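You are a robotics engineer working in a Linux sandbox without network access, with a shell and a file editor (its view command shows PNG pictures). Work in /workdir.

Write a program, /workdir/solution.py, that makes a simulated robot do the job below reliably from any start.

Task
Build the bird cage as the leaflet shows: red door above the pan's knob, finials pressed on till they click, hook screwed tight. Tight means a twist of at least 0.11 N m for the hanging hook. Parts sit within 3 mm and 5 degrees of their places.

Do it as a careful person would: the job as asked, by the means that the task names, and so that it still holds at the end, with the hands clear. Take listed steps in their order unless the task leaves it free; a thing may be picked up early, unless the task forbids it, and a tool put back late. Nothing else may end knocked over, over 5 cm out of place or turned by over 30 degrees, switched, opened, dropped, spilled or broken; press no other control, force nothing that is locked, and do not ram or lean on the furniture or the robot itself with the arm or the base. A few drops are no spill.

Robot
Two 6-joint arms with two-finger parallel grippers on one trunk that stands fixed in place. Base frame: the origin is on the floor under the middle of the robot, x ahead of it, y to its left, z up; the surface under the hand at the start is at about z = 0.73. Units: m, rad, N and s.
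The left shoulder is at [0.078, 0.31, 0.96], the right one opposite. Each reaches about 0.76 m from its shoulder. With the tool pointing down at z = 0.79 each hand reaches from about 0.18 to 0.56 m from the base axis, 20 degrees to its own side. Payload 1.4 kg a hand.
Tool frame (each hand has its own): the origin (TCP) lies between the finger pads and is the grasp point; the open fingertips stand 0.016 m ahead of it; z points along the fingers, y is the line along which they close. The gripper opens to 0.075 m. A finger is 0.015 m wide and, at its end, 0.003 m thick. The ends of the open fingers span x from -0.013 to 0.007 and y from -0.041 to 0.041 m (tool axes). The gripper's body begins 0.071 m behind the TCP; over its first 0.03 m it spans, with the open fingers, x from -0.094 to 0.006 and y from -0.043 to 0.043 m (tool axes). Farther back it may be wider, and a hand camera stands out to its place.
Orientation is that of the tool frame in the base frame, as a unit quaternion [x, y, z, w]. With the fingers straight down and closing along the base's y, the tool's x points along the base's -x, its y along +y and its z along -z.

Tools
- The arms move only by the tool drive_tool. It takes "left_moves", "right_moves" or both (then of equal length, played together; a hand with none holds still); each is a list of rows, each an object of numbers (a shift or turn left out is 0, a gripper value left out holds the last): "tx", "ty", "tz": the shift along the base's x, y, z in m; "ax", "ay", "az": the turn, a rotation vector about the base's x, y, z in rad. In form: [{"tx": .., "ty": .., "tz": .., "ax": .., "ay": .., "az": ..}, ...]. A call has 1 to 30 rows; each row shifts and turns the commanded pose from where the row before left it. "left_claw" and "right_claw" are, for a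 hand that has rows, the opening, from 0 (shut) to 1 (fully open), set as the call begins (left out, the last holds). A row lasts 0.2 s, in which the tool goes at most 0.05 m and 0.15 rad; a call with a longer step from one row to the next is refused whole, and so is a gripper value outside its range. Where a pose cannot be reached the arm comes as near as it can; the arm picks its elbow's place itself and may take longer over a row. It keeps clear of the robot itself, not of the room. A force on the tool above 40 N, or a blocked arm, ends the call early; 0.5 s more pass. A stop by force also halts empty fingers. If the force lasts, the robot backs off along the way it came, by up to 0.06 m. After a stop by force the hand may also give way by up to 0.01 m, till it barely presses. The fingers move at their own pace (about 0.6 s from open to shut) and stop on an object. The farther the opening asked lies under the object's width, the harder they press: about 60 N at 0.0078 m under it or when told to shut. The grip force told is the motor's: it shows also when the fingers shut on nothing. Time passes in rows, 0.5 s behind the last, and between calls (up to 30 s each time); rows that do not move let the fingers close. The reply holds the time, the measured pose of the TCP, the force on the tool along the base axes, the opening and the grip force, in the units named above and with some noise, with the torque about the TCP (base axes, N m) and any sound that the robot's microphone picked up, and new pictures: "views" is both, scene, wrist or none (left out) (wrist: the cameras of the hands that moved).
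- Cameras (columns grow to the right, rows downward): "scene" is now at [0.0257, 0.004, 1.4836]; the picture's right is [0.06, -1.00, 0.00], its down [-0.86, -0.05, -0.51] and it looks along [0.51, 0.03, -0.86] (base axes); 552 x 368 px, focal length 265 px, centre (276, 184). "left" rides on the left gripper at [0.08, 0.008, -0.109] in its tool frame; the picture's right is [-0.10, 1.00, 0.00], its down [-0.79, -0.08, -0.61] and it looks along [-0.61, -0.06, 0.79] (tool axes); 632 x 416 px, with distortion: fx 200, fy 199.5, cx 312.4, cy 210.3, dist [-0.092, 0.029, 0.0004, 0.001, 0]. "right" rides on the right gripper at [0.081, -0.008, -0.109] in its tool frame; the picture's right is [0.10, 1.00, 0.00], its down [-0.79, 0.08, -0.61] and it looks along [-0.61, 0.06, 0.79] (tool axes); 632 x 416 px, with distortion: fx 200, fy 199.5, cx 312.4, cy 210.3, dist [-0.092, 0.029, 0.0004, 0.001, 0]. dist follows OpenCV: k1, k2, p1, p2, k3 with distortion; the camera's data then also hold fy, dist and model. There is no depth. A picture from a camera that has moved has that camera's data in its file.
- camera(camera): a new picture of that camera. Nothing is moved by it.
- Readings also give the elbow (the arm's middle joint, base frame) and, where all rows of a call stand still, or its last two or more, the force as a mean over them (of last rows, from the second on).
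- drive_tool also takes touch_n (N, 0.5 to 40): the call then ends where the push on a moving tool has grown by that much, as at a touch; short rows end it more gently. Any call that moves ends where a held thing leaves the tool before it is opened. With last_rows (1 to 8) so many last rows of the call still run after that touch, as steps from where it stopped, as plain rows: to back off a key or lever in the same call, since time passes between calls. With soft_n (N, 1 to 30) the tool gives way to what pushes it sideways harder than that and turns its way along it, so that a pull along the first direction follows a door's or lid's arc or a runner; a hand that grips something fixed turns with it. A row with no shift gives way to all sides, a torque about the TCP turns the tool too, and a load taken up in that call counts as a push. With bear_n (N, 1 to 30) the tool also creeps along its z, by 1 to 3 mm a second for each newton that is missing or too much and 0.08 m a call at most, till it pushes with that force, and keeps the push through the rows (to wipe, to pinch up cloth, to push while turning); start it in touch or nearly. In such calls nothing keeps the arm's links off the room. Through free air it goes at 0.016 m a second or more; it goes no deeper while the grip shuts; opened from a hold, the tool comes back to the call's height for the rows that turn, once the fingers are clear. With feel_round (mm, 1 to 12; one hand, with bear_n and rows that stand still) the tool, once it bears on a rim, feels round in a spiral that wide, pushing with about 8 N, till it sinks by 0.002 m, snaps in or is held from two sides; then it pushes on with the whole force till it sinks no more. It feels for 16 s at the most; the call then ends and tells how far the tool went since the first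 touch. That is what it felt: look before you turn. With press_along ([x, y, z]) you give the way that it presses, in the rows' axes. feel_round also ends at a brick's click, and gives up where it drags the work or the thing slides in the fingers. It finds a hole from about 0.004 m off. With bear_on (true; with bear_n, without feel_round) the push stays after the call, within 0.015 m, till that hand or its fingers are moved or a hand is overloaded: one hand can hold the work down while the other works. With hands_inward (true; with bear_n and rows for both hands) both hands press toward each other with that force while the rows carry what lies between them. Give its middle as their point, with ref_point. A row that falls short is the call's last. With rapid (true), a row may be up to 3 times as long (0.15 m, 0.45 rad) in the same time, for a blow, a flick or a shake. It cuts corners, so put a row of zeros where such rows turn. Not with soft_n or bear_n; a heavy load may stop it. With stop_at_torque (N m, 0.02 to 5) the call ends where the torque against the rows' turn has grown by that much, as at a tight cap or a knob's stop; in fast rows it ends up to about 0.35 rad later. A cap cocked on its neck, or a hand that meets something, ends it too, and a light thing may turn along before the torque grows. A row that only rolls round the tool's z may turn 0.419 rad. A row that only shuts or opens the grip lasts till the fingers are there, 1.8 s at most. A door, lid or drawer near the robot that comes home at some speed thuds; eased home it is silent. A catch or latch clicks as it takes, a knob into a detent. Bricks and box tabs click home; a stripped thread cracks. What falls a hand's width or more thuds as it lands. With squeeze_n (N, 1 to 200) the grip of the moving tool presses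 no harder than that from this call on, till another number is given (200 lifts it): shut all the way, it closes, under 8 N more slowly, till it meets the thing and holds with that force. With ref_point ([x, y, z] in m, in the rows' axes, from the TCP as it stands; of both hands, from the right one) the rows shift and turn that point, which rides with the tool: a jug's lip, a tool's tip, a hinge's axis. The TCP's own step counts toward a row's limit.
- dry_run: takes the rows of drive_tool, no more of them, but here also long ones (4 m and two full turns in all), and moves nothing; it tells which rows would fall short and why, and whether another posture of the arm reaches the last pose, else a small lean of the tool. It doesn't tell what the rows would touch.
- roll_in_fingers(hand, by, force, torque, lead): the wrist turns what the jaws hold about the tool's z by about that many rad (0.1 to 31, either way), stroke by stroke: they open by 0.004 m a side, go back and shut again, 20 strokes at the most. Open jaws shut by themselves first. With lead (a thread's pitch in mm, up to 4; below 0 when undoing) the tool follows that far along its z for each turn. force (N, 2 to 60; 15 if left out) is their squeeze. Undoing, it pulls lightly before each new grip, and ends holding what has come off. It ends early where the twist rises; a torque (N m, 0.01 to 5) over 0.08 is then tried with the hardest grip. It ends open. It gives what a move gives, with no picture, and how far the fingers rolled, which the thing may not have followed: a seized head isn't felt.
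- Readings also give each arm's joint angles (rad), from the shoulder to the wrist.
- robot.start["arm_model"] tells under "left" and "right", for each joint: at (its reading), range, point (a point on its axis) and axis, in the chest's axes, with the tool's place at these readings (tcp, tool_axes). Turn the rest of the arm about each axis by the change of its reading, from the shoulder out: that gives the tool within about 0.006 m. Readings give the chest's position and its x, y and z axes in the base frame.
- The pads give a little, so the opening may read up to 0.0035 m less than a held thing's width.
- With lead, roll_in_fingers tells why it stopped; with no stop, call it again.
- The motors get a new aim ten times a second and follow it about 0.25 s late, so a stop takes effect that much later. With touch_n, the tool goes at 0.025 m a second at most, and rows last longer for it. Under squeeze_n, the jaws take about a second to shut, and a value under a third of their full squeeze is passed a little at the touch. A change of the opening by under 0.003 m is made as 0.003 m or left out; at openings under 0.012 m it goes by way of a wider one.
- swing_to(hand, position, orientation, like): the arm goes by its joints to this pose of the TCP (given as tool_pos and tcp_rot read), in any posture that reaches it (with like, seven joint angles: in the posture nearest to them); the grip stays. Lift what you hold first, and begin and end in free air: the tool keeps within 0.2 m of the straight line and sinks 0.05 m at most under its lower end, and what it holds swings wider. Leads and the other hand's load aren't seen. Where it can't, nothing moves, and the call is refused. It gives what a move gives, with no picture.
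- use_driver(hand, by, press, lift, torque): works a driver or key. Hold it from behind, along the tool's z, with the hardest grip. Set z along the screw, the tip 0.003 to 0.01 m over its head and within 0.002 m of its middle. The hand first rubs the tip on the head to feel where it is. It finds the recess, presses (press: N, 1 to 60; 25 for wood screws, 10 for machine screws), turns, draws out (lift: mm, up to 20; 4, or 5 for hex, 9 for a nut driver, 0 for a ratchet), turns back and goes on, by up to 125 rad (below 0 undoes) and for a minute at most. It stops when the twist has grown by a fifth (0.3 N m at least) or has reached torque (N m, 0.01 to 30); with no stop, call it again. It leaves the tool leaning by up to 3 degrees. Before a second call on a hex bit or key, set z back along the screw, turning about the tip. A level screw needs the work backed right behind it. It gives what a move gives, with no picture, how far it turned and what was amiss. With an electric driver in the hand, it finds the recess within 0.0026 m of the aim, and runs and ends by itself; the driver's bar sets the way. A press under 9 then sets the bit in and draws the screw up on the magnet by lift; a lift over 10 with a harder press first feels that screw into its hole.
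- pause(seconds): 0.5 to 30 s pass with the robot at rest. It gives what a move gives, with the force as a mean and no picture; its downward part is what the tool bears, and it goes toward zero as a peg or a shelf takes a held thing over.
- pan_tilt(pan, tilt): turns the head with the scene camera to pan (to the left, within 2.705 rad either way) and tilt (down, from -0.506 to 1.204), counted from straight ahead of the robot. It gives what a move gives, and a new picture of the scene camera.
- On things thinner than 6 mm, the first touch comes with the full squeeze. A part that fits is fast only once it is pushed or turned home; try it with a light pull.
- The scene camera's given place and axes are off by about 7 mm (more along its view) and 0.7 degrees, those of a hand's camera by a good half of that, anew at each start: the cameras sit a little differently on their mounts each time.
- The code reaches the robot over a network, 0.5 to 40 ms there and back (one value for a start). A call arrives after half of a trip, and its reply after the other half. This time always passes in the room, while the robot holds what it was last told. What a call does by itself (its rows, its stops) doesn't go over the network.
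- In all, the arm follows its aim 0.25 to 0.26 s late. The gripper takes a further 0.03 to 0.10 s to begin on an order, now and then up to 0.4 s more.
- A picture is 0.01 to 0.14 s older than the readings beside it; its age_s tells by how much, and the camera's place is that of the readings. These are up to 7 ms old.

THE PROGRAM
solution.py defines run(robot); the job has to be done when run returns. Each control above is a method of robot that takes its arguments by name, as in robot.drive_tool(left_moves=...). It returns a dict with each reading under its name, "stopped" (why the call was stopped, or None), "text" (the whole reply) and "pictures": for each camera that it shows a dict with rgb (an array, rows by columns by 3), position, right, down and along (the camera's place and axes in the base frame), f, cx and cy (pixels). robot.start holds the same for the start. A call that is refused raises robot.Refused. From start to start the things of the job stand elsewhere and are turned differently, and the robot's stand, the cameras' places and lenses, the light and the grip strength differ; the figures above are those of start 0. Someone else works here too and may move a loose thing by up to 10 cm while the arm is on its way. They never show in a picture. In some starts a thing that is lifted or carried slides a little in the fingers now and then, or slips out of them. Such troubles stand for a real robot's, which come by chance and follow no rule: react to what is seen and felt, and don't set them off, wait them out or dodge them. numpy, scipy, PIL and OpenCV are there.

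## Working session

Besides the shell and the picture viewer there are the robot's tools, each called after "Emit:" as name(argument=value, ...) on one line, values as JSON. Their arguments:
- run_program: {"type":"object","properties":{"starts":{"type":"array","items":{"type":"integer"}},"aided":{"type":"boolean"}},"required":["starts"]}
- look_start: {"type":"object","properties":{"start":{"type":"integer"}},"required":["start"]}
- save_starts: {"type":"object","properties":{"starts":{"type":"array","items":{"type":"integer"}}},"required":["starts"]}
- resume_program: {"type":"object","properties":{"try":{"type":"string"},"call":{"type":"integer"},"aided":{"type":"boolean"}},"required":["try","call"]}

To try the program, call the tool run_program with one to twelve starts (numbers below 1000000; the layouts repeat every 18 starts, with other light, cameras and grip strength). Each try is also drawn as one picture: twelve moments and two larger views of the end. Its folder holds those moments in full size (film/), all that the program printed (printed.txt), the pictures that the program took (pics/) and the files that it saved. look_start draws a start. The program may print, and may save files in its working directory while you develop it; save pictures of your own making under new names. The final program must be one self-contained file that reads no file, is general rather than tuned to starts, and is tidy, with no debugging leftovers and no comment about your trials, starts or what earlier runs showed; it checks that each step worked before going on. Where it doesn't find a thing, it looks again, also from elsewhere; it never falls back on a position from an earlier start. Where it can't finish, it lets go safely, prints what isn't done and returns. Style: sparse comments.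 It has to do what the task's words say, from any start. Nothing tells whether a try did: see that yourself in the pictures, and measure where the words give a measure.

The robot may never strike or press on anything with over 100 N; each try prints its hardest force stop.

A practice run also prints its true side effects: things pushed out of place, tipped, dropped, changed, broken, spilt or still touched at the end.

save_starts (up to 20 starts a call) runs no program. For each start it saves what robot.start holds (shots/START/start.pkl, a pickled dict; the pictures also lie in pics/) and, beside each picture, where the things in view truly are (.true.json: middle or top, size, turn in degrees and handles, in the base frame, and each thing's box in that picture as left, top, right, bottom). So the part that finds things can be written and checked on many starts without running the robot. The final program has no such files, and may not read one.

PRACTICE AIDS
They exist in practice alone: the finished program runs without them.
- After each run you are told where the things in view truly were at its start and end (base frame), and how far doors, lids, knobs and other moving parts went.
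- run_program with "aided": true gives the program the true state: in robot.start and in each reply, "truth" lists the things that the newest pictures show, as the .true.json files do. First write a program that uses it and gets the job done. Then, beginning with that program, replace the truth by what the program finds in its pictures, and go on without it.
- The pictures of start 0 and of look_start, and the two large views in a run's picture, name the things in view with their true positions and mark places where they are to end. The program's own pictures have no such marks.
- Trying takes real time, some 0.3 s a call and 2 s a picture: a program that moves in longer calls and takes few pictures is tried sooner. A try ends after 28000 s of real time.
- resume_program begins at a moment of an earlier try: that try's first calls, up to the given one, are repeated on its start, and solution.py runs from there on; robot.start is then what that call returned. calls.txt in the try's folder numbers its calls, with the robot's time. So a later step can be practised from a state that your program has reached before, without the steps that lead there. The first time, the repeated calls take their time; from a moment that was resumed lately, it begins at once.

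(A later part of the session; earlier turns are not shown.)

```bash
cd /workdir && python3 dev/build.py && echo "dict()" > dev/cfg.txt && cat solution.py && cat dev/harness.py dev/build.py
```

```text
import sys
sys.path.insert(0,'/workdir/dev')
from harness import *
CFG=eval(open('/workdir/dev/cfg.txt').read())
def run(robot):
    job=begin(robot,CFG.get('resume'))
    try:
        if CFG.get('exp'):
            exec(open('/workdir/dev/exp.py').read(),globals()); return experiment(job)
        for k,(name,step) in enumerate(job.steps()):
            if k<getattr(job,'k',0): continue
            if k>=CFG.get('stop',99): break
            job.k=k; job.attempt(step); job.k=k+1; checkpoint(job,f'step {k} done')
    except Exception:
        log(traceback.format_exc()); print(traceback.format_exc()[-400:])
"""Development wrapper: tracing, overlays, checkpoints."""
import sys,pickle,time,os,traceback,re
sys.path.insert(0,'/workdir/dev')
import core
from core import *
np.set_printoptions(suppress=True,linewidth=200,precision=1)
S=dict(n=0,pic=0,t0=time.time(),job=None,time=0)
def log(*a):
    with open('trace.txt','a') as f: print(f"[{S['n']}]",*a,file=f)
core.log=log
def mmdeg(v): return np.r_[v[:3]*1000,np.degrees(v[3:])]
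core.mmdeg=mmdeg
def overlay(w,pic):
    raw=pic.raw; im=cv2.resize(raw[:,:,::-1],None,fx=2,fy=2,interpolation=cv2.INTER_CUBIC)
    im=(255*(im/255.)**0.8).astype(np.uint8); o=w.outline(pic,4)
    if len(o.uv):
        o.scan(4); a=o.agree(np.zeros(len(o.uv)))
        for uv,g in zip(o.uv,a): cv2.circle(im,tuple(np.round(((uv+.5)*2-.5)*8).astype(int)),5,(0,255,0) if g>.5 else (255,0,255),-1,cv2.LINE_AA,3)
    return im if pic.camera=='scene' else im[::-1,::-1]
_pi=Picture.__init__
def pi(self,camera,data): _pi(self,camera,data); self.raw=data['rgb']; self.data={k:v for k,v in data.items()}
Picture.__init__=pi
_see=World.see
def see(self,pic,watch=()):
    before={t:t.local for t in self.things}; cam=self.camera_pose(pic)
    os.makedirs('ov',exist_ok=True)
    if S.get('keep'): pickle.dump((Dump.dumps((self,pic.camera,pic.data,watch))),open(f"ov/{S['n']}.pkl",'wb'))
    r=_see(self,pic,watch)
    e=mmdeg(untwist(inv(cam)@self.camera_pose(pic)))
    log('see',pic.camera,'inn %.1f %.2f'%(np.linalg.norm(e[:3]),np.linalg.norm(e[3:])),*[f"{t.kind.name}:{t.fit:.2f}/{t.points} {mmdeg(untwist(inv(before[t])@t.local))}" for t in watch])
    cv2.imwrite(f"ov/{S['n']}.jpg",overlay(self,pic),[1,88]); return r
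World.see=see
_call=Rig.call
def call(self,name,**k):
    S['n']+=1; r=_call(self,name,**k); S['time']=r.get('time_s',S['time'])
    if 'truth' in r: S['truth']=r['truth']
    if name!='camera':
        h='left' if 'left_moves' in k or k.get('hand')=='left' else 'right'
        extra=[l for l in r['text'].split('\n') if not re.match(r'(time_s|left_|right_|chest|head pan|(left|right) joints allow)',l)]
        log(name,h[0],len(k.get(h+'_moves',())),{a:(round(b,2) if isinstance(b,float) else b) for a,b in k.items() if 'moves' not in a and a!='views'} or '','t',S['time'],'F',r.get(h+'_force'),'w %.1f'%(1000*r.get(h+'_gripper_width',0)),*extra)
    return r
Rig.call=call
KINDS={k:v for k,v in vars(core).items() if isinstance(v,Kind)}
class Dump(pickle.Pickler):
    def persistent_id(self,o):
        if isinstance(o,Kind):
            for k,v in KINDS.items():
                if v is o: return k
        if isinstance(o,(Picture,)) or (S['job'] is not None and o is S['job'].rig.robot): return 'none'
    @staticmethod
    def dumps(o):
        import io; f=io.BytesIO(); Dump(f).dump(o); return f.getvalue()
class Load(pickle.Unpickler):
    def persistent_load(self,p): return KINDS.get(p)
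    @staticmethod
    def loads(b):
        import io; return Load(io.BytesIO(b)).load()
def checkpoint(job,tag):
    os.makedirs('ck',exist_ok=True); rep=job.rig.reply; job.rig.reply=None; pat=job.patterns; job.patterns={}
    open(f"ck/{S['n']}.pkl",'wb').write(Dump.dumps((job,S['n'],tag))); job.rig.reply=rep; job.patterns=pat
    log('== checkpoint',tag,'real %.0f'%(time.time()-S['t0']))
core.checkpoint=checkpoint
def truth_of(job):
    out=[]
    for t in (S.get('truth') or {}).get('things',[]) if isinstance(S.get('truth'),dict) else (S.get('truth') or []):
        out.append('%s %s %s'%(t['name'],np.round(np.array(t['centre'])*1000).astype(int).tolist(),t.get('size')))
    return out
_fa=Worker.find_again
def fa(self,thing,pic):
    r=_fa(self,thing,pic)
    if pic.camera=='scene': log('truth',[l for l in truth_of(self) if thing.kind.name.split()[-1] in l])
    return r
Worker.find_again=fa
def fixup(job):
    job.world.berth=0
    for h in job.hands.values():
        if not hasattr(h,'goal'): h.goal,h.lead=h.arm.q.copy(),h.command-h.arm.q
        if not hasattr(h,'strain'): h.strain=np.zeros(6)
        if not hasattr(h,'held'): h.held=h.choice=None; h.grip_width=0
    for t in job.world.things:
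        if not hasattr(t,'sought'): t.sought=False
        if not hasattr(t,'home'): t.home=None; t.astray=False
        if not getattr(t,'votes',None):
            t.votes,t.turned={},0
            if t.kind in (BASE,SHORT,LONG,DOOR): t.votes={f:10.*(f==(t.kind,0)) for f in ([(BASE, 0), (BASE, 180)] if t.kind is BASE else [(SHORT, 0), (SHORT, 180), (LONG, 0), (DOOR, 0)])}
    if os.path.exists('/workdir/dev/fix.py'): exec(open('/workdir/dev/fix.py').read())
def begin(robot,resume=None):
    S['keep']=True
    if resume and robot.start.get('time_s',1)>0:
        job,S['n'],tag=Load.loads(open('/workdir/runs/%s/ck/%d.pkl'%resume,'rb').read()); job.rig.robot=robot; job.grips=make_grips(); fixup(job)
    else: job=Job(robot)
    S['job']=job; return job
import glob
def source(): return ''.join(open(f).read() for f in sorted(glob.glob('/workdir/src/*.py')))
if __name__=='__main__': open('/workdir/dev/core.py','w').write(source())
```

Emit:
run_program(starts=[48,49,50,51,52,53,54,55,56,57,58,59], aided=true)

```text
start 48: the program ran to its end; ended at 570 s after 370 calls; force stops 0; side effects: none; picture: runs/024_start48/film.png
truly, at the start (base frame, m): cage base middle [0.492, -0.02, 0.753], turned -90.0 degrees; sliding pan middle [0.304, 0.006, 0.739], turned 1.0 degrees; floor grate middle [0.291, -0.29, 0.739], turned -82.0 degrees; feed cup middle [0.248, -0.518, 0.745], turned 71.0 degrees; feed cup middle [0.303, -0.431, 0.745], turned 10.0 degrees; grooved post middle [0.279, 0.297, 0.832], turned -75.0 degrees; grooved post middle [0.293, 0.247, 0.832], turned -75.0 degrees; grooved post middle [0.306, 0.196, 0.832], turned -75.0 degrees; grooved post middle [0.32, 0.146, 0.832], turned -75.0 degrees; door panel middle [0.511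, 0.428, 0.807], turned -10.0 degrees; plain long panel middle [0.502, 0.377, 0.807], turned -10.0 degrees; short panel middle [0.494, 0.332, 0.807], turned -10.0 degrees; short panel middle [0.485, 0.28, 0.807], turned -10.0 degrees; perch middle [0.499, 0.167, 0.751], turned -78.0 degrees; perch middle [0.508, 0.128, 0.751], turned -78.0 degrees; cage roof middle [0.476, -0.252, 0.759], turned -83.0 degrees
truly, at the end (base frame, m): cage base middle [0.383, -0.024, 0.753], turned -91.0 degrees; sliding pan middle [0.358, -0.025, 0.747], turned -91.0 degrees; floor grate middle [0.382, -0.025, 0.776], turned -91.0 degrees; feed cup middle [0.381, -0.065, 0.79], turned 116.0 degrees; feed cup middle [0.382, 0.015, 0.79], turned 25.0 degrees; grooved post middle [0.314, 0.067, 0.84], turned -91.0 degrees; grooved post middle [0.311, -0.113, 0.84], turned -90.0 degrees; grooved post middle [0.455, 0.065, 0.84], turned 179.0 degrees; grooved post middle [0.452, -0.116, 0.84], turned 179.0 degrees; door panel middle [0.511, 0.428, 0.807], turned -10.0 degrees; plain long panel middle [0.502, 0.377, 0.807], turned -10.0 degrees; short panel middle [0.494, 0.332, 0.807], turned -10.0 degrees; short panel middle [0.485, 0.28, 0.807], turned -10.0 degrees; perch middle [0.499, 0.167, 0.751], turned -78.0 degrees; perch middle [0.508, 0.128, 0.751], turned -78.0 degrees; cage roof middle [0.476, -0.252, 0.759], turned -83.0 degrees
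lf.fit)(thing, seat)
    ~~~~~~~~~~~~~~~~~~~~~~~~~~~~~~~~~~~~~~~~~~~~~~~~~~~~~~~~~~~~~~~~^^^^^^^^^^^^^
  File "/workdir/dev/core.py", line 2366, in fit
    return self.release(thing, choice, seat)
           ~~~~~~~~~~~~^^^^^^^^^^^^^^^^^^^^^
  File "/workdir/dev/core.py", line 2443, in release
    raise Trouble(f'the {thing.kind.name} does not sit right')
core.Trouble: the post does not sit right

start 49: the program ran to its end; ended at 1237 s after 739 calls; force stops 0; side effects: none; picture: runs/024_start49/film.png
truly, at the start (base frame, m): cage base middle [0.492, 0.13, 0.753], turned -90.0 degrees; sliding pan middle [0.31, 0.131, 0.739], turned 6.0 degrees; floor grate middle [0.306, -0.056, 0.739], turned -87.0 degrees; feed cup middle [0.275, -0.268, 0.745], turned -80.0 degrees; feed cup middle [0.509, -0.374, 0.745], turned -58.0 degrees; grooved post middle [0.311, 0.57, 0.832], turned -93.0 degrees; grooved post middle [0.308, 0.518, 0.832], turned -93.0 degrees; grooved post middle [0.305, 0.466, 0.832], turned -93.0 degrees; grooved post middle [0.302, 0.414, 0.832], turned -93.0 degrees; door panel middle [0.527, 0.545, 0.807], turned -22.0 degrees; plain long panel middle [0.507, 0.497, 0.807], turned -22.0 degrees; short panel middle [0.49, 0.454, 0.807], turned -22.0 degrees; short panel middle [0.47, 0.406, 0.807], turned -22.0 degrees; perch middle [0.473, 0.315, 0.751], turned -90.0 degrees; perch middle [0.473, 0.275, 0.751], turned -90.0 degrees; cage roof middle [0.482, -0.118, 0.759], turned -89.0 degrees
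truly, at the end (base frame, m): cage base middle [0.379, 0.102, 0.753], turned -77.0 degrees; sliding pan middle [0.355, 0.098, 0.747], turned -77.0 degrees; floor grate middle [0.38, 0.102, 0.776], turned -77.0 degrees; grooved post middle [0.291, 0.175, 0.84], turned 102.0 degrees; grooved post middle [0.331, -0.001, 0.84], turned 103.0 degrees; grooved post middle [0.428, 0.205, 0.84], turned 103.0 degrees; grooved post middle [0.467, 0.03, 0.84], turned 102.0 degrees; door panel middle [0.311, 0.088, 0.845], turned -78.0 degrees; plain long panel middle [0.448, 0.117, 0.845], turned -78.0 degrees; short panel middle [0.398, 0.02, 0.845], turned 12.0 degrees; short panel middle [0.362, 0.184, 0.845], turned -168.0 degrees; cage roof middle [0.379, 0.103, 0.945], turned -78.0 degrees; finial middle [0.291, 0.175, 0.94], turned 12.0 degrees; finial middle [0.331, -0.001, 0.94], turned -18.0 degrees; finial middle [0.428, 0.205, 0.94], turned -61.0 degrees; finial middle [0.468, 0.03, 0.94], turned 11.0 degrees

start 50: the program ran to its end; ended at 1168 s after 718 calls; force stops 0; side effects: none; picture: runs/024_start50/film.png
truly, at the start (base frame, m): cage base middle [0.492, 0.03, 0.753], turned -90.0 degrees; sliding pan middle [0.31, 0.041, 0.739], turned 4.0 degrees; floor grate middle [0.281, -0.173, 0.739], turned -91.0 degrees; feed cup middle [0.408, -0.478, 0.745], turned -3.0 degrees; feed cup middle [0.264, -0.331, 0.745], turned -135.0 degrees; grooved post middle [0.273, 0.407, 0.832], turned -76.0 degrees; grooved post middle [0.285, 0.356, 0.832], turned -76.0 degrees; grooved post middle [0.298, 0.306, 0.832], turned -76.0 degrees; grooved post middle [0.31, 0.255, 0.832], turned -76.0 degrees; door panel middle [0.55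, 0.455, 0.807], turned 1.0 degrees; plain long panel middle [0.55, 0.403, 0.807], turned 1.0 degrees; short panel middle [0.551, 0.357, 0.807], turned 1.0 degrees; short panel middle [0.552, 0.305, 0.807], turned 1.0 degrees; perch middle [0.525, 0.211, 0.751], turned -84.0 degrees; perch middle [0.529, 0.171, 0.751], turned -84.0 degrees; cage roof middle [0.472, -0.203, 0.759], turned -82.0 degrees
truly, at the end (base frame, m): cage base middle [0.374, 0.009, 0.753], turned -81.0 degrees; sliding pan middle [0.349, 0.006, 0.747], turned -81.0 degrees; floor grate middle [0.374, 0.008, 0.776], turned 99.0 degrees; feed cup middle [0.38, -0.032, 0.79], turned 110.0 degrees; feed cup middle [0.368, 0.047, 0.79], turned 21.0 degrees; grooved post middle [0.291, 0.087, 0.84], turned 99.0 degrees; grooved post middle [0.318, -0.091, 0.841], turned -171.0 degrees; grooved post middle [0.429, 0.108, 0.841], turned -171.0 degrees; grooved post middle [0.456, -0.07, 0.84], turned -171.0 degrees; door panel middle [0.304, -0.002, 0.845], turned -82.0 degrees; plain long panel middle [0.443, 0.019, 0.845], turned -82.0 degrees; short panel middle [0.385, -0.075, 0.845], turned 8.0 degrees; short panel middle [0.361, 0.092, 0.845], turned -171.0 degrees; perch middle [0.345, 0.006, 0.867], turned -172.0 degrees; perch middle [0.4, 0.014, 0.867], turned -172.0 degrees; cage roof middle [0.374, 0.009, 0.946], turned -82.0 degrees

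start 51: the program ran to its end; ended at 404 s after 195 calls; force stops 0; side effects: none; picture: runs/024_start51/film.png
truly, at the start (base frame, m): cage base middle [0.542, -0.07, 0.753], turned -90.0 degrees; sliding pan middle [0.364, -0.082, 0.739], turned 3.0 degrees; floor grate middle [0.352, -0.279, 0.739], turned -101.0 degrees; feed cup middle [0.304, -0.46, 0.745], turned -17.0 degrees; feed cup middle [0.38, -0.412, 0.745], turned 47.0 degrees; grooved post middle [0.363, 0.284, 0.832], turned -92.0 degrees; grooved post middle [0.361, 0.232, 0.832], turned -92.0 degrees; grooved post middle [0.359, 0.18, 0.832], turned -92.0 degrees; grooved post middle [0.358, 0.128, 0.832], turned -92.0 degrees; door panel middle [0.503, 0.387, 0.807], turned 16.0 degrees; plain long panel middle [0.517, 0.337, 0.807], turned 16.0 degrees; short panel middle [0.53, 0.293, 0.807], turned 16.0 degrees; short panel middle [0.544, 0.243, 0.807], turned 16.0 degrees; perch middle [0.628, 0.128, 0.751], turned -80.0 degrees; perch middle [0.635, 0.088, 0.751], turned -80.0 degrees; cage roof middle [0.538, -0.329, 0.759], turned -95.0 degrees
truly, at the end (base frame, m): cage base middle [0.377, -0.024, 0.753], turned -92.0 degrees; sliding pan middle [0.353, -0.025, 0.747], turned -92.0 degrees; floor grate middle [0.377, -0.024, 0.776], turned -92.0 degrees; feed cup middle [0.304, -0.46, 0.745], turned -17.0 degrees; feed cup middle [0.381, -0.274, 0.745], turned 35.0 degrees; grooved post middle [0.363, 0.284, 0.832], turned -92.0 degrees; grooved post middle [0.361, 0.232, 0.832], turned -92.0 degrees; grooved post middle [0.359, 0.18, 0.832], turned -92.0 degrees; grooved post middle [0.358, 0.128, 0.832], turned -92.0 degrees; door panel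 middle [0.503, 0.387, 0.807], turned 16.0 degrees; plain long panel middle [0.517, 0.337, 0.807], turned 16.0 degrees; short panel middle [0.53, 0.293, 0.807], turned 16.0 degrees; short panel middle [0.544, 0.243, 0.807], turned 16.0 degrees; perch middle [0.628, 0.128, 0.751], turned -80.0 degrees; perch middle [0.635, 0.088, 0.751], turned -80.0 degrees; cage roof middle [0.538, -0.329, 0.759], turned -95.0 degrees

  File "solution.py", line 13, in run
    job.k=k; job.attempt(step); job.k=k+1; checkpoint(job,f'step {k} done')
             ~~~~~~~~~~~^^^^^^
  File "/workdir/dev/core.py", line 2609, in attempt
    self.recover()
    ~~~~~~~~~~~~^^
  File "/workdir/dev/core.py", line 2055, in recover
    raise Trouble(f'the {thing.kind.name} is nowhere to be seen')
core.Trouble: the cup is nowhere to be seen

start 52: the program ran to its end; ended at 1247 s after 777 calls; force stops 0; side effects: none; picture: runs/024_start52/film.png
truly, at the start (base frame, m): cage base middle [0.492, -0.02, 0.753], turned -90.0 degrees; sliding pan middle [0.305, -0.035, 0.739], turned 1.0 degrees; floor grate middle [0.285, -0.236, 0.739], turned -65.0 degrees; feed cup middle [0.301, -0.373, 0.745], turned 87.0 degrees; feed cup middle [0.235, -0.412, 0.745], turned -158.0 degrees; grooved post middle [0.315, 0.274, 0.832], turned -85.0 degrees; grooved post middle [0.319, 0.222, 0.832], turned -85.0 degrees; grooved post middle [0.324, 0.17, 0.832], turned -85.0 degrees; grooved post middle [0.328, 0.118, 0.832], turned -85.0 degrees; door panel middle [0.573, 0.42, 0.807], turned -30.0 degrees; plain long panel middle [0.548, 0.375, 0.807], turned -30.0 degrees; short panel middle [0.525, 0.335, 0.807], turned -30.0 degrees; short panel middle [0.499, 0.29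, 0.807], turned -30.0 degrees; perch middle [0.468, 0.169, 0.751], turned -78.0 degrees; perch middle [0.476, 0.13, 0.751], turned -78.0 degrees; cage roof middle [0.48, -0.265, 0.759], turned -90.0 degrees
truly, at the end (base frame, m): cage base middle [0.374, -0.019, 0.753], turned -84.0 degrees; sliding pan middle [0.35, -0.023, 0.747], turned -84.0 degrees; floor grate middle [0.375, -0.02, 0.776], turned -84.0 degrees; feed cup middle [0.372, 0.02, 0.79], turned 81.0 degrees; feed cup middle [0.379, -0.059, 0.79], turned -29.0 degrees; grooved post middle [0.295, 0.063, 0.84], turned -84.0 degrees; grooved post middle [0.314, -0.116, 0.84], turned -84.0 degrees; grooved post middle [0.453, -0.102, 0.84], turned -174.0 degrees; door panel middle [0.304, -0.026, 0.845], turned -85.0 degrees; short panel middle [0.382, -0.103, 0.845], turned 6.0 degrees; short panel middle [0.366, 0.065, 0.845], turned -174.0 degrees; cage roof middle [0.374, -0.019, 0.945], turned -85.0 degrees; finial middle [0.453, -0.102, 0.94], turned 5.0 degrees; finial middle [0.435, 0.077, 0.94], turned 21.0 degrees; finial middle [0.314, -0.116, 0.94], turned 66.0 degrees; finial middle [0.295, 0.063, 0.94], turned 36.0 degrees

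start 53: the program ran to its end; ended at 1283 s after 771 calls; force stops 0; side effects: none; picture: runs/024_start53/film.png
truly, at the start (base frame, m): cage base middle [0.592, 0.08, 0.753], turned -90.0 degrees; sliding pan middle [0.41, 0.067, 0.739], turned 0.0 degrees; floor grate middle [0.387, -0.153, 0.739], turned -90.0 degrees; feed cup middle [0.482, -0.423, 0.745], turned -163.0 degrees; feed cup middle [0.388, -0.279, 0.745], turned 73.0 degrees; grooved post middle [0.396, 0.389, 0.832], turned -89.0 degrees; grooved post middle [0.397, 0.337, 0.832], turned -89.0 degrees; grooved post middle [0.398, 0.285, 0.832], turned -89.0 degrees; grooved post middle [0.399, 0.233, 0.832], turned -89.0 degrees; door panel middle [0.614, 0.521, 0.807], turned -34.0 degrees; plain long panel middle [0.585, 0.477, 0.807], turned -34.0 degrees; short panel middle [0.559, 0.439, 0.807], turned -34.0 degrees; short panel middle [0.531, 0.396, 0.807], turned -34.0 degrees; perch middle [0.602, 0.26, 0.751], turned -88.0 degrees; perch middle [0.604, 0.22, 0.751], turned -88.0 degrees; cage roof middle [0.579, -0.163, 0.759], turned -90.0 degrees
truly, at the end (base frame, m): cage base middle [0.444, 0.051, 0.753], turned -76.0 degrees; sliding pan middle [0.421, 0.044, 0.747], turned -76.0 degrees; floor grate middle [0.445, 0.05, 0.776], turned -76.0 degrees; feed cup middle [0.455, 0.011, 0.79], turned -12.0 degrees; grooved post middle [0.355, 0.121, 0.84], turned 104.0 degrees; grooved post middle [0.398, -0.054, 0.841], turned -166.0 degrees; grooved post middle [0.534, -0.02, 0.841], turned -165.0 degrees; door panel middle [0.376, 0.034, 0.845], turned -77.0 degrees; plain long panel middle [0.513, 0.068, 0.845], turned -76.0 degrees; short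 panel middle [0.465, -0.031, 0.845], turned 14.0 degrees; short panel middle [0.425, 0.133, 0.845], turned -166.0 degrees; perch middle [0.472, 0.059, 0.867], turned -166.0 degrees; cage roof middle [0.444, 0.051, 0.946], turned -76.0 degrees; finial middle [0.355, 0.122, 0.94], turned 47.0 degrees; finial middle [0.398, -0.054, 0.94], turned 74.0 degrees; finial middle [0.491, 0.155, 0.94], turned 13.0 degrees

start 54: the program ran to its end; ended at 446 s after 236 calls; force stops 0; side effects: none; picture: runs/024_start54/film.png
truly, at the start (base frame, m): cage base middle [0.592, 0.08, 0.753], turned -90.0 degrees; sliding pan middle [0.409, 0.091, 0.739], turned 1.0 degrees; floor grate middle [0.368, -0.203, 0.739], turned 93.0 degrees; feed cup middle [0.374, -0.381, 0.745], turned 128.0 degrees; feed cup middle [0.521, -0.424, 0.745], turned 93.0 degrees; grooved post middle [0.401, 0.41, 0.832], turned -84.0 degrees; grooved post middle [0.406, 0.358, 0.832], turned -84.0 degrees; grooved post middle [0.411, 0.307, 0.832], turned -84.0 degrees; grooved post middle [0.417, 0.255, 0.832], turned -84.0 degrees; door panel middle [0.584, 0.517, 0.807], turned 16.0 degrees; plain long panel middle [0.599, 0.467, 0.807], turned 16.0 degrees; short panel middle [0.612, 0.423, 0.807], turned 16.0 degrees; short panel middle [0.626, 0.373, 0.807], turned 16.0 degrees; perch middle [0.564, 0.288, 0.751], turned -81.0 degrees; perch middle [0.57, 0.248, 0.751], turned -81.0 degrees; cage roof middle [0.554, -0.162, 0.759], turned -84.0 degrees
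truly, at the end (base frame, m): cage base middle [0.413, 0.047, 0.753], turned -81.0 degrees; sliding pan middle [0.389, 0.042, 0.747], turned -81.0 degrees; floor grate middle [0.413, 0.046, 0.776], turned -81.0 degrees; feed cup middle [0.406, 0.085, 0.79], turned -30.0 degrees; feed cup middle [0.419, 0.007, 0.79], turned 157.0 degrees; grooved post middle [0.401, 0.41, 0.832], turned -84.0 degrees; grooved post middle [0.406, 0.358, 0.832], turned -84.0 degrees; grooved post middle [0.411, 0.307, 0.832], turned -84.0 degrees; grooved post middle [0.417, 0.255, 0.832], turned -84.0 degrees; door panel middle [0.584, 0.517, 0.807], turned 16.0 degrees; plain long panel middle [0.599, 0.467, 0.807], turned 16.0 degrees; short panel middle [0.612, 0.423, 0.807], turned 16.0 degrees; short panel middle [0.626, 0.373, 0.807], turned 16.0 degrees; perch middle [0.564, 0.288, 0.751], turned -81.0 degrees; perch middle [0.57, 0.248, 0.751], turned -81.0 degrees; cage roof middle [0.554, -0.162, 0.759], turned -84.0 degrees

  File "solution.py", line 13, in run
    job.k=k; job.attempt(step); job.k=k+1; checkpoint(job,f'step {k} done')
             ~~~~~~~~~~~^^^^^^
  File "/workdir/dev/core.py", line 2609, in attempt
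    self.recover()
    ~~~~~~~~~~~~^^
  File "/workdir/dev/core.py", line 2055, in recover
    raise Trouble(f'the {thing.kind.name} is nowhere to be seen')
core.Trouble: the cup is nowhere to be seen

start 55: the program ran to its end; ended at 526 s after 392 calls; force stops 0; side effects: none; picture: runs/024_start55/film.png
truly, at the start (base frame, m): cage base middle [0.492, 0.08, 0.753], turned -90.0 degrees; sliding pan middle [0.31, 0.075, 0.739], turned 4.0 degrees; floor grate middle [0.284, -0.114, 0.739], turned -95.0 degrees; feed cup middle [0.34, -0.237, 0.745], turned 9.0 degrees; feed cup middle [0.261, -0.246, 0.745], turned -140.0 degrees; grooved post middle [0.273, 0.413, 0.832], turned -85.0 degrees; grooved post middle [0.277, 0.361, 0.832], turned -81.0 degrees; grooved post middle [0.282, 0.309, 0.832], turned -85.0 degrees; grooved post middle [0.287, 0.257, 0.832], turned -85.0 degrees; door panel middle [0.449, 0.514, 0.807], turned 29.0 degrees; plain long panel middle [0.474, 0.468, 0.807], turned 29.0 degrees; short panel middle [0.496, 0.428, 0.807], turned 29.0 degrees; short panel middle [0.521, 0.382, 0.807], turned 29.0 degrees; perch middle [0.428, 0.266, 0.751], turned -80.0 degrees; perch middle [0.435, 0.226, 0.751], turned -80.0 degrees; cage roof middle [0.494, -0.159, 0.759], turned -86.0 degrees
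truly, at the end (base frame, m): cage base middle [0.372, 0.068, 0.753], turned -67.0 degrees; sliding pan middle [0.35, 0.056, 0.747], turned -67.0 degrees; floor grate middle [0.373, 0.068, 0.776], turned 113.0 degrees; feed cup middle [0.356, 0.104, 0.79], turned 138.0 degrees; feed cup middle [0.388, 0.031, 0.79], turned 166.0 degrees; grooved post middle [0.273, 0.413, 0.832], turned -85.0 degrees; grooved post middle [0.277, 0.361, 0.832], turned -81.0 degrees; grooved post middle [0.282, 0.309, 0.832], turned -85.0 degrees; grooved post middle [0.472, 0.012, 0.84], turned -155.0 degrees; door panel middle [0.449, 0.514, 0.807], turned 29.0 degrees; plain long panel middle [0.474, 0.468, 0.807], turned 29.0 degrees; short panel middle [0.496, 0.428, 0.807], turned 29.0 degrees; short panel middle [0.521, 0.382, 0.807], turned 29.0 degrees; perch middle [0.428, 0.266, 0.751], turned -80.0 degrees; perch middle [0.435, 0.226, 0.751], turned -80.0 degrees; cage roof middle [0.494, -0.159, 0.759], turned -86.0 degrees
, line 1813, in fetch
    self.pick_up(thing, self.first_grip(thing, targets, **options))
    ~~~~~~~~~~~~^^^^^^^^^^^^^^^^^^^^^^^^^^^^^^^^^^^^^^^^^^^^^^^^^^^
  File "/workdir/dev/core.py", line 1883, in pick_up
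    self.take(thing, choice)
    ~~~~~~~~~^^^^^^^^^^^^^^^
  File "/workdir/dev/core.py", line 1912, in take
    raise Trouble(f'missed the {thing.kind.name}')
core.Trouble: missed the post

start 56: the program ran to its end; ended at 1004 s after 650 calls; force stops 0; side effects: none; picture: runs/024_start56/film.png
truly, at the start (base frame, m): cage base middle [0.596, 0.061, 0.753], turned 178.0 degrees; sliding pan middle [0.371, 0.069, 0.739], turned -1.0 degrees; floor grate middle [0.374, -0.135, 0.739], turned -97.0 degrees; feed cup middle [0.306, -0.292, 0.745], turned 28.0 degrees; feed cup middle [0.507, -0.474, 0.745], turned -28.0 degrees; grooved post middle [0.367, 0.469, 0.832], turned -102.0 degrees; grooved post middle [0.357, 0.418, 0.832], turned -102.0 degrees; grooved post middle [0.346, 0.368, 0.832], turned -102.0 degrees; grooved post middle [0.335, 0.317, 0.832], turned -102.0 degrees; door panel middle [0.553, 0.481, 0.807], turned -15.0 degrees; plain long panel middle [0.539, 0.431, 0.807], turned -15.0 degrees; short panel middle [0.527, 0.387, 0.807], turned -15.0 degrees; short panel middle [0.514, 0.336, 0.807], turned -15.0 degrees; perch middle [0.552, 0.234, 0.751], turned -103.0 degrees; perch middle [0.543, 0.195, 0.751], turned -103.0 degrees; cage roof middle [0.549, -0.209, 0.759], turned -92.0 degrees
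truly, at the end (base frame, m): cage base middle [0.387, 0.008, 0.753], turned -81.0 degrees; sliding pan middle [0.363, 0.002, 0.747], turned -81.0 degrees; floor grate middle [0.386, 0.007, 0.776], turned -81.0 degrees; feed cup middle [0.38, 0.046, 0.79], turned -128.0 degrees; feed cup middle [0.392, -0.032, 0.79], turned 14.0 degrees; grooved post middle [0.303, 0.086, 0.84], turned 99.0 degrees; grooved post middle [0.331, -0.092, 0.84], turned 99.0 degrees; grooved post middle [0.442, 0.107, 0.84], turned 99.0 degrees; grooved post middle [0.47, -0.071, 0.84], turned -171.0 degrees; door panel middle [0.317, -0.003, 0.845], turned -81.0 degrees; plain long panel middle [0.456, 0.018, 0.845], turned -81.0 degrees; short panel middle [0.399, -0.075, 0.845], turned 9.0 degrees; short panel middle [0.373, 0.091, 0.845], turned -171.0 degrees; perch middle [0.358, 0.004, 0.867], turned -171.0 degrees; perch middle [0.414, 0.011, 0.867], turned -171.0 degrees; cage roof middle [0.386, 0.008, 0.945], turned -81.0 degrees
  File "solution.py", line 13, in run
    job.k=k; job.attempt(step); job.k=k+1; checkpoint(job,f'step {k} done')
             ~~~~~~~~~~~^^^^^^
  File "/workdir/dev/core.py", line 2609, in attempt
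    self.recover()
    ~~~~~~~~~~~~^^
  File "/workdir/dev/core.py", line 2055, in recover
    raise Trouble(f'the {thing.kind.name} is nowhere to be seen')
core.Trouble: the hook is nowhere to be seen

start 57: the program ran to its end; ended at 745 s after 410 calls; force stops 0; side effects: none; picture: runs/024_start57/film.png
truly, at the start (base frame, m): cage base middle [0.492, 0.08, 0.753], turned -90.0 degrees; sliding pan middle [0.311, 0.083, 0.739], turned 1.0 degrees; floor grate middle [0.272, -0.113, 0.739], turned 87.0 degrees; feed cup middle [0.332, -0.255, 0.745], turned -8.0 degrees; feed cup middle [0.305, -0.41, 0.745], turned 2.0 degrees; grooved post middle [0.319, 0.533, 0.832], turned -101.0 degrees; grooved post middle [0.309, 0.482, 0.832], turned -101.0 degrees; grooved post middle [0.3, 0.431, 0.832], turned -101.0 degrees; grooved post middle [0.29, 0.38, 0.832], turned -101.0 degrees; door panel middle [0.48, 0.533, 0.807], turned 13.0 degrees; plain long panel middle [0.492, 0.483, 0.807], turned 13.0 degrees; short panel middle [0.502, 0.438, 0.807], turned 13.0 degrees; short panel middle [0.514, 0.387, 0.807], turned 13.0 degrees; perch middle [0.58, 0.284, 0.751], turned -112.0 degrees; perch middle [0.565, 0.247, 0.751], turned -112.0 degrees; cage roof middle [0.487, -0.171, 0.759], turned -88.0 degrees
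truly, at the end (base frame, m): cage base middle [0.37, 0.044, 0.753], turned -74.0 degrees; sliding pan middle [0.347, 0.038, 0.747], turned -74.0 degrees; floor grate middle [0.371, 0.044, 0.776], turned 106.0 degrees; feed cup middle [0.36, 0.081, 0.79], turned 38.0 degrees; feed cup middle [0.382, 0.004, 0.79], turned 137.0 degrees; grooved post middle [0.279, 0.112, 0.84], turned 106.0 degrees; grooved post middle [0.327, -0.061, 0.84], turned 106.0 degrees; grooved post middle [0.413, 0.15, 0.84], turned 106.0 degrees; grooved post middle [0.462, -0.023, 0.84], turned 105.0 degrees; door panel middle [0.48, 0.533, 0.807], turned 13.0 degrees; plain long panel middle [0.492, 0.483, 0.807], turned 13.0 degrees; short panel middle [0.392, -0.036, 0.845], turned 16.0 degrees; short panel middle [0.347, 0.125, 0.845], turned -165.0 degrees; perch middle [0.58, 0.284, 0.751], turned -112.0 degrees; perch middle [0.565, 0.247, 0.751], turned -112.0 degrees; cage roof middle [0.487, -0.171, 0.759], turned -88.0 degrees
"solution.py", line 13, in run
    job.k=k; job.attempt(step); job.k=k+1; checkpoint(job,f'step {k} done')
             ~~~~~~~~~~~^^^^^^
  File "/workdir/dev/core.py", line 2609, in attempt
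    self.recover()
    ~~~~~~~~~~~~^^
  File "/workdir/dev/core.py", line 2055, in recover
    raise Trouble(f'the {thing.kind.name} is nowhere to be seen')
core.Trouble: the short panel is nowhere to be seen

start 58: the program ran to its end; ended at 1314 s after 810 calls; force stops 0; side effects: none; picture: runs/024_start58/film.png
truly, at the start (base frame, m): cage base middle [0.544, 0.032, 0.753], turned -90.0 degrees; sliding pan middle [0.356, 0.019, 0.739], turned -1.0 degrees; floor grate middle [0.343, -0.203, 0.739], turned 78.0 degrees; feed cup middle [0.492, -0.453, 0.745], turned 63.0 degrees; feed cup middle [0.326, -0.435, 0.745], turned -89.0 degrees; grooved post middle [0.32, 0.407, 0.832], turned -98.0 degrees; grooved post middle [0.313, 0.356, 0.832], turned -98.0 degrees; grooved post middle [0.306, 0.304, 0.832], turned -98.0 degrees; grooved post middle [0.3, 0.253, 0.832], turned -98.0 degrees; door panel middle [0.574, 0.471, 0.807], turned -1.0 degrees; plain long panel middle [0.573, 0.419, 0.807], turned -1.0 degrees; short panel middle [0.572, 0.373, 0.807], turned -1.0 degrees; short panel middle [0.571, 0.321, 0.807], turned -1.0 degrees; perch middle [0.588, 0.231, 0.751], turned -113.0 degrees; perch middle [0.572, 0.194, 0.751], turned -113.0 degrees; cage roof middle [0.546, -0.223, 0.759], turned -81.0 degrees
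truly, at the end (base frame, m): cage base middle [0.398, 0.032, 0.753], turned -59.0 degrees; sliding pan middle [0.376, 0.021, 0.747], turned -59.0 degrees; floor grate middle [0.398, 0.033, 0.776], turned 121.0 degrees; grooved post middle [0.292, 0.074, 0.84], turned 120.0 degrees; grooved post middle [0.383, -0.081, 0.84], turned 121.0 degrees; grooved post middle [0.412, 0.145, 0.84], turned 121.0 degrees; grooved post middle [0.504, -0.01, 0.84], turned -149.0 degrees; door panel middle [0.337, -0.003, 0.845], turned -60.0 degrees; plain long panel middle [0.458, 0.068, 0.845], turned -60.0 degrees; short panel middle [0.44, -0.041, 0.845], turned 30.0 degrees; short panel middle [0.356, 0.105, 0.845], turned -150.0 degrees; cage roof middle [0.398, 0.032, 0.945], turned -60.0 degrees; finial middle [0.504, -0.01, 0.94], turned 0.0 degrees; finial middle [0.412, 0.145, 0.94], turned -60.0 degrees; finial middle [0.383, -0.081, 0.94], turned -44.0 degrees; finial middle [0.292, 0.074, 0.94], turned -28.0 degrees

start 59: the program ran to its end; ended at 1008 s after 649 calls; force stops 0; side effects: none; picture: runs/024_start59/film.png
truly, at the start (base frame, m): cage base middle [0.492, 0.08, 0.753], turned -90.0 degrees; sliding pan middle [0.307, 0.058, 0.739], turned 1.0 degrees; floor grate middle [0.326, -0.203, 0.739], turned -92.0 degrees; feed cup middle [0.426, -0.415, 0.745], turned 30.0 degrees; feed cup middle [0.266, -0.328, 0.745], turned 176.0 degrees; grooved post middle [0.311, 0.489, 0.832], turned -104.0 degrees; grooved post middle [0.298, 0.438, 0.832], turned -104.0 degrees; grooved post middle [0.286, 0.388, 0.832], turned -104.0 degrees; grooved post middle [0.274, 0.337, 0.832], turned -102.0 degrees; door panel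 middle [0.527, 0.496, 0.807], turned -5.0 degrees; plain long panel middle [0.522, 0.444, 0.807], turned -5.0 degrees; short panel middle [0.518, 0.399, 0.807], turned -5.0 degrees; short panel middle [0.513, 0.347, 0.807], turned -5.0 degrees; perch middle [0.55, 0.267, 0.751], turned -103.0 degrees; perch middle [0.541, 0.228, 0.751], turned -103.0 degrees; cage roof middle [0.513, -0.174, 0.759], turned -93.0 degrees
truly, at the end (base frame, m): cage base middle [0.392, 0.045, 0.753], turned -83.0 degrees; sliding pan middle [0.367, 0.04, 0.747], turned -83.0 degrees; floor grate middle [0.391, 0.045, 0.776], turned -83.0 degrees; feed cup middle [0.396, 0.005, 0.79], turned 84.0 degrees; feed cup middle [0.386, 0.084, 0.79], turned -71.0 degrees; grooved post middle [0.311, 0.126, 0.84], turned 97.0 degrees; grooved post middle [0.333, -0.053, 0.84], turned 97.0 degrees; grooved post middle [0.45, 0.143, 0.84], turned 97.0 degrees; grooved post middle [0.472, -0.036, 0.841], turned 98.0 degrees; door panel middle [0.321, 0.037, 0.845], turned -83.0 degrees; plain long panel middle [0.46, 0.054, 0.845], turned -83.0 degrees; short panel middle [0.401, -0.039, 0.845], turned 7.0 degrees; short panel middle [0.381, 0.129, 0.845], turned -173.0 degrees; perch middle [0.363, 0.039, 0.867], turned -173.0 degrees; perch middle [0.419, 0.048, 0.867], turned -173.0 degrees; cage roof middle [0.392, 0.045, 0.946], turned -83.0 degrees
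~~~~~~~~~~~~~~~^^^^^^^^^^^^^^^^^^^^^^^^^^^
  File "/workdir/dev/core.py", line 1837, in first_grip
    self.shift_on_table(thing, sources, targets, **options)
    ~~~~~~~~~~~~~~~~~~~^^^^^^^^^^^^^^^^^^^^^^^^^^^^^^^^^^^^
  File "/workdir/dev/core.py", line 1872, in shift_on_table
    raise Trouble(f'no grip takes the {thing.kind.name} to its place')
core.Trouble: no grip takes the hook to its place
```

```bash
cd /workdir; for s in 48 49 50 51 52 53 54 55 56 57 58 59; do echo "== $s"; grep "TROUBLE\|guess\|find again\|slide \|changed\|truth" runs/024_start$s/trace.txt | sed 's/np.float64//g' | cut -c1-170 | head -14; done; cat dev/t.sh
```

```text
== 48
[16] TROUBLE the pan is not where it was
[18] find again pan scene 0.74 (array([272.9, -65.7, 729.6]), (0.6705106334251699))
[18] truth ['sliding pan [281, -82, 739] [0.17, 0.165, 0.019]', 'door panel [511, 428, 807] [0.167, 0.006, 0.139]', 'plain long panel [502, 377, 807] [0.167, 0.006, 0.139
[160] drive_tool r 2 {'touch_n': 5} t 264.3 F [0.0, 0.4, -0.3] w 35.5 stopped in row 2 (right hand): the force on the tool changed by as much as was asked; the commanded 
[262] TROUBLE the post does not sit right
[282] drive_tool l 7 {'touch_n': 5} t 445.4 F [0.2, 0.6, 0.4] w 21.1 stopped in row 7 (left hand): the force on the tool changed by as much as was asked; the commanded po
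[284] drive_tool l 3 {'touch_n': 5} t 447.5 F [0.6, -0.1, 1.2] w 21.1 stopped in row 3 (left hand): the force on the tool changed by as much as was asked; the commanded p
[289] TROUBLE the post does not sit right
[309] drive_tool l 7 {'touch_n': 5} t 484.8 F [0.7, -0.6, 0.3] w 21.4 stopped in row 7 (left hand): the force on the tool changed by as much as was asked; the commanded p
[311] drive_tool l 2 {'touch_n': 5} t 487.0 F [0.3, -0.6, -0.1] w 21.4 stopped in row 2 (left hand): the force on the tool changed by as much as was asked; the commanded 
[316] TROUBLE the post does not sit right
[336] drive_tool l 7 {'touch_n': 5} t 524.4 F [0.0, -0.2, -0.2] w 21.4 stopped in row 7 (left hand): the force on the tool changed by as much as was asked; the commanded 
[338] drive_tool l 2 {'touch_n': 5} t 526.6 F [-0.2, -0.1, 1.2] w 21.4 stopped in row 2 (left hand): the force on the tool changed by as much as was asked; the commanded 
[343] TROUBLE the post does not sit right
== 49
[153] drive_tool r 2 {'touch_n': 5} t 270.1 F [-0.4, 0.2, 0.7] w 35.4 stopped in row 2 (right hand): the force on the tool changed by as much as was asked; the commanded 
[211] drive_tool l 7 {'touch_n': 5} t 362.1 F [0.4, 0.1, 0.7] w 21.2 stopped in row 7 (left hand): the force on the tool changed by as much as was asked; the commanded po
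[268] changed? rack 58 0.41
[268] find again rack scene 0.24 (array([499.1, 355.1, 728.5]), (36.67465063889302))
[320] changed? strip 34 0.24
[320] find again strip scene 0.36 (array([ 563.1, -297.5,  726.5]), (0.2866601971022263))
[430] changed? roof 25 0.34
[430] find again roof scene 0.0 None
== 50
[45] changed? rack 103 0.32
[45] find again rack scene 0.38 (array([553.7, 361.4, 729.5]), (-0.29367834310059615))
[52] changed? rack 103 0.33
[52] find again rack scene 0.38 (array([555.2, 360.3, 729.2]), (0.7865957202925803))
[54] TROUBLE the grate is not where it was
[56] find again grate scene 0.81 (array([271.3, -82. , 729.7]), (89.75729562595247))
[56] truth ['floor grate [276, -77, 739] [0.152, 0.116, 0.018]']
[111] changed? rack 86 0.31
[111] find again rack scene 0.3 (array([562.6, 358.8, 728.2]), (2.7305698607125164))
[154] drive_tool r 2 {'touch_n': 5} t 267.1 F [-0.3, -0.3, 0.0] w 34.6 stopped in row 2 (right hand): the force on the tool changed by as much as was asked; the commanded
[259] changed? perch rest 25 0.24
[259] find again perch rest scene 0.32 (array([580.4, 175.1, 727. ]), (-176.5750272211346))
[356] changed? rack 40 0.09
[356] find again rack scene 0.0 None
== 51
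[57] changed? rack 46 0.44
[57] find again rack scene 0.33 (array([512.6, 316.4, 729.7]), (18.11043693109741))
[106] TROUBLE the grate slipped out
[108] find again grate scene 0.82 (array([ 362.9, -259. ,  729.1]), (88.26921849918577))
[108] truth ['floor grate [353, -264, 739] [0.152, 0.116, 0.018]']
[142] TROUBLE the cup slipped out
[144] find again cup scene 0.0 None
[144] truth ['feed cup [304, -460, 745] [0.036, 0.034, 0.03]', 'feed cup [381, -274, 745] [0.036, 0.034, 0.03]']
[146] find again cup right 0.0 None
[149] find again cup left 0.23 (array([ 415.3, -316.2,  729.7]), (0.013014243981011689))
[152] find again cup right 0.45 (array([ 374.4, -265. ,  729.8]), (-0.043113077916441464))
[155] find again cup left 0.4 (array([ 390.6, -276.8,  729.9]), (0.010274948630203994))
[156] TROUBLE the cup is nowhere to be seen
[157] find again cup scene 0.33 (array([ 404.4, -350.4,  729.9]), (0.0009006951202455697))
== 52
[191] drive_tool r 7 {'touch_n': 5} t 303.3 F [-0.9, 1.2, -0.1] w 21.2 stopped in row 7 (right hand): the force on the tool changed by as much as was asked; the commanded
[264] drive_tool l 7 {'touch_n': 5} t 407.9 F [0.0, -0.1, 1.0] w 21.2 stopped in row 7 (left hand): the force on the tool changed by as much as was asked; the commanded p
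[367] changed? rack 26 0.25
[367] find again rack scene 0.32 (array([539.8, 350.4, 724.2]), (-17.703819856828638))
[451] changed? strip 39 0.28
[451] find again strip scene 0.37 (array([ 588.7, -441.6,  724. ]), (21.850240662870927))
[461] TROUBLE the roof slipped out
[463] find again roof scene 0.94 (array([ 489. , -248.7,  724.9]), (88.44409898326667))
[463] truth ['cage roof [475, -265, 759] [0.206, 0.166, 0.059]']
[502] drive_tool r 3 {'touch_n': 5} t 767.9 F [-0.7, -1.2, 1.5] w 16.5 stopped in row 3 (right hand): the force on the tool changed by as much as was asked; the commanded
[560] drive_tool r 3 {'touch_n': 5} t 842.9 F [-1.3, -0.4, 1.8] w 16.3 stopped in row 3 (right hand): the force on the tool changed by as much as was asked; the commanded
[586] drive_tool r 3 {'touch_n': 5} t 877.8 F [0.1, -0.9, 0.5] w 16.9 stopped in row 3 (right hand): the force on the tool changed by as much as was asked; the commanded 
== 53
[161] drive_tool r 2 {'touch_n': 5} t 285.8 F [-0.4, 0.4, -0.3] w 34.0 stopped in row 2 (right hand): the force on the tool changed by as much as was asked; the commanded
[163] drive_tool r 3 {'touch_n': 5} t 287.5 F [0.4, -0.6, 0.2] w 34.0 stopped in row 2 (right hand): the force on the tool changed by as much as was asked; the commanded 
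[272] drive_tool l 7 {'touch_n': 5} t 442.8 F [0.6, 0.1, 0.8] w 21.2 stopped in row 7 (left hand): the force on the tool changed by as much as was asked; the commanded po
== 54
[170] slide cup right 57 0.57 4.1 -> 0.78 11.4 [ 0.3  0.1  2.8  0.  11.8 -0. ]
[183] TROUBLE the cup is not where it was
[185] find again cup scene 0.0 None
[185] truth ['feed cup [406, 85, 790] [0.036, 0.034, 0.03]', 'feed cup [419, 7, 790] [0.036, 0.034, 0.03]']
[187] find again cup right 0.2 (array([281.2, 117.8, 729.4]), (-0.0055101939374763475))
[190] find again cup left 0.33 (array([ 433.2, -113.5,  729.1]), (-0.004553298547250347))
[193] find again cup right 0.36 (array([528.2,  -1.3, 728.3]), (-0.0019129912968225524))
[196] find again cup left 0.38 (array([528.9, -33.2, 728.4]), (0.00774955044982604))
[197] TROUBLE the cup is nowhere to be seen
[198] find again cup scene 0.0 None
[198] truth ['feed cup [406, 85, 790] [0.036, 0.034, 0.03]', 'feed cup [419, 7, 790] [0.036, 0.034, 0.03]']
[200] find again cup right 0.18 (array([282.9, 119.3, 729.3]), (0.001420858070761943))
[203] find again cup left 0.36 (array([ 437.2, -112.6,  729. ]), (-0.014309841076616928))
[206] find again cup right 0.29 (array([290.9,  42.1, 729.4]), (0.016483575372229647))
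== 55
[71] TROUBLE the pan does not go into its slot
[122] TROUBLE the pan does not go into its slot
[173] TROUBLE the pan does not go into its slot
[326] drive_tool r 2 {'touch_n': 5} t 420.7 F [-1.1, -1.2, -0.2] w 34.3 stopped in row 2 (right hand): the force on the tool changed by as much as was asked; the commande
[350] drive_tool r 7 {'touch_n': 5} t 454.5 F [0.1, 0.5, 0.0] w 21.1 stopped in row 7 (right hand): the force on the tool changed by as much as was asked; the commanded p
[351] slide post right 106 0.68 19.0 -> 0.75 26.5 [22.2  0.  18.2  0.1  0.1  0.1]
[355] TROUBLE the post does not sit right
[359] TROUBLE the post is not where it was
[361] guess post scene 0.0 [0. 0. 0. 0. 0. 0.]
[361] find again post scene 0.74 (array([478.8, -22. , 728.9]), (-18.233220666356313))
[361] truth ['grooved post [273, 413, 832] [0.022, 0.022, 0.193]', 'grooved post [277, 361, 832] [0.022, 0.022, 0.193]', 'grooved post [282, 309, 832] [0.022, 0.022, 0.19
[370] TROUBLE missed the post
[372] guess post scene 0.0 [0. 0. 0. 0. 0. 0.]
[372] find again post scene 0.86 (array([476.2,   6.3, 729. ]), (-12.498763076985288))
== 56
[18] TROUBLE the base is not where it was
[20] find again base scene 0.89 (array([576.6, -25.6, 730.6]), (175.86617881796258))
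[20] truth ['cage base [576, -14, 753] [0.206, 0.166, 0.046]']
[78] changed? rack 36 0.03
[78] find again rack scene 0.22 (array([405.2, 498.5, 730.6]), (-67.0334856805163))
[195] slide cup right 46 0.74 11.2 -> 0.87 17.7 [ 0.4  0.1  2.6  0.  11.5 -0.1]
[196] drive_tool r 4 {'touch_n': 5} t 315.0 F [0.4, 0.7, -1.7] w 35.3 stopped in row 4 (right hand): the force on the tool changed by as much as was asked; the commanded 
[262] slide post left 130 0.71 27.7 -> 0.78 38.8 [13.5 -0.1 11.4 -0.1 -1.4  0. ]
[399] changed? rack 45 0.02
[399] find again rack scene 0.25 (array([387.2, 430.5, 730.1]), (17.098709593709863))
[422] changed? rack 48 0.22
[422] find again rack scene 0.25 (array([575.9, 366.2, 728.5]), (2.816368623750602))
[524] drive_tool r 3 {'touch_n': 5} t 814.3 F [0.5, 0.1, 1.5] w 16.6 stopped in row 3 (right hand): the force on the tool changed by as much as was asked; the commanded p
[575] drive_tool r 3 {'touch_n': 5} t 876.9 F [-0.2, 0.3, -0.3] w 16.7 stopped in row 3 (right hand): the force on the tool changed by as much as was asked; the commanded
== 57
[57] changed? rack 44 0.06
[57] find again rack scene 0.0 None
[64] changed? rack 47 0.0
[64] find again rack scene 0.0 None
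[130] drive_tool r 2 {'touch_n': 5} t 236.9 F [-0.8, -0.3, -0.9] w 39.8 stopped in row 2 (right hand): the force on the tool changed by as much as was asked; the commande
[154] drive_tool r 2 {'touch_n': 5} t 271.6 F [-0.1, 0.1, 0.6] w 35.1 stopped in row 2 (right hand): the force on the tool changed by as much as was asked; the commanded 
[356] TROUBLE the short panel is not where it was
[359] guess short panel scene 0.22 [-0.8  0.1  0.  -0.5 -0.  -0. ]
[359] find again short panel scene 0.56 (array([431.5, -50.1, 724.9]), (12.833933932698905))
[359] truth ['door panel [480, 533, 807] [0.167, 0.006, 0.139]', 'plain long panel [492, 483, 807] [0.167, 0.006, 0.139]', 'short panel [392, -36, 845] [0.127, 0.018, 0.1
[361] guess short panel right 0.0 [0. 0. 0. 0. 0. 0.]
[361] find again short panel right 0.48 (array([485.4,  -2.4, 724. ]), (21.384499327071662))
[364] guess short panel left 0.0 [0. 0. 0. 0. 0. 0.]
[364] find again short panel left 0.34 (array([405.3, -67.8, 725.3]), (28.433646667212965))
== 58
[222] drive_tool l 7 {'touch_n': 5} t 356.7 F [0.1, -0.9, 0.2] w 21.3 stopped in row 7 (left hand): the force on the tool changed by as much as was asked; the commanded p
[438] changed? roof 27 0.0
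[438] find again roof scene 0.0 None
[461] drive_tool l 28 {'touch_n': 5} t 740.3 F [-0.1, 0.0, -1.7] w 5.1 stopped in row 23 (left hand): the force on the tool changed by as much as was asked; the commanded
[464] drive_tool l 8 {'touch_n': 5} t 743.5 F [-0.6, -0.1, -2.5] w 5.1 stopped in row 4 (left hand): the force on the tool changed by as much as was asked; the commanded 
[596] drive_tool r 3 {'touch_n': 5} t 918.0 F [-0.1, -0.4, 1.0] w 16.5 stopped in row 3 (right hand): the force on the tool changed by as much as was asked; the commanded
== 59
[45] changed? rack 28 0.02
[45] find again rack scene 0.0 None
[51] TROUBLE the pan is not home
[60] changed? rack 32 0.05
[60] find again rack scene 0.0 None
[151] slide cup right 58 0.67 10.0 -> 0.74 17.0 [-2.   0.1  5.7  0.1 11.8 -0.1]
[164] slide cup right 44 0.39 -5.0 -> 0.71 8.2 [-9.  -0.1 -4.7  0.1 -6.1 -0. ]
[172] slide cup right 55 0.53 1.7 -> 0.78 9.8 [-1.4 -0.1  1.7  0.1 -5.  -0. ]
[191] slide cup right 53 0.39 -6.1 -> 0.71 7.5 [ 2.   0.  12.5  0.  15.6 -0. ]
[205] TROUBLE the cup does not go in
[293] drive_tool l 7 {'touch_n': 5} t 465.4 F [0.2, -0.7, -0.7] w 21.3 stopped in row 7 (left hand): the force on the tool changed by as much as was asked; the commanded 
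[524] drive_tool r 4 {'touch_n': 5} t 824.6 F [-0.5, -0.5, 0.0] w 26.8 stopped in row 4 (right hand): the force on the tool changed by as much as was asked; the commanded
[643] TROUBLE the hook slipped out
[645] guess hook scene 0.0 [0. 0. 0. 0. 0. 0.]
awk -v a=$2 -v b=$3 '{n=substr($1,2)+0} n>=a&&n<=b' runs/$1/trace.txt | cut -c1-${4:-200}
```

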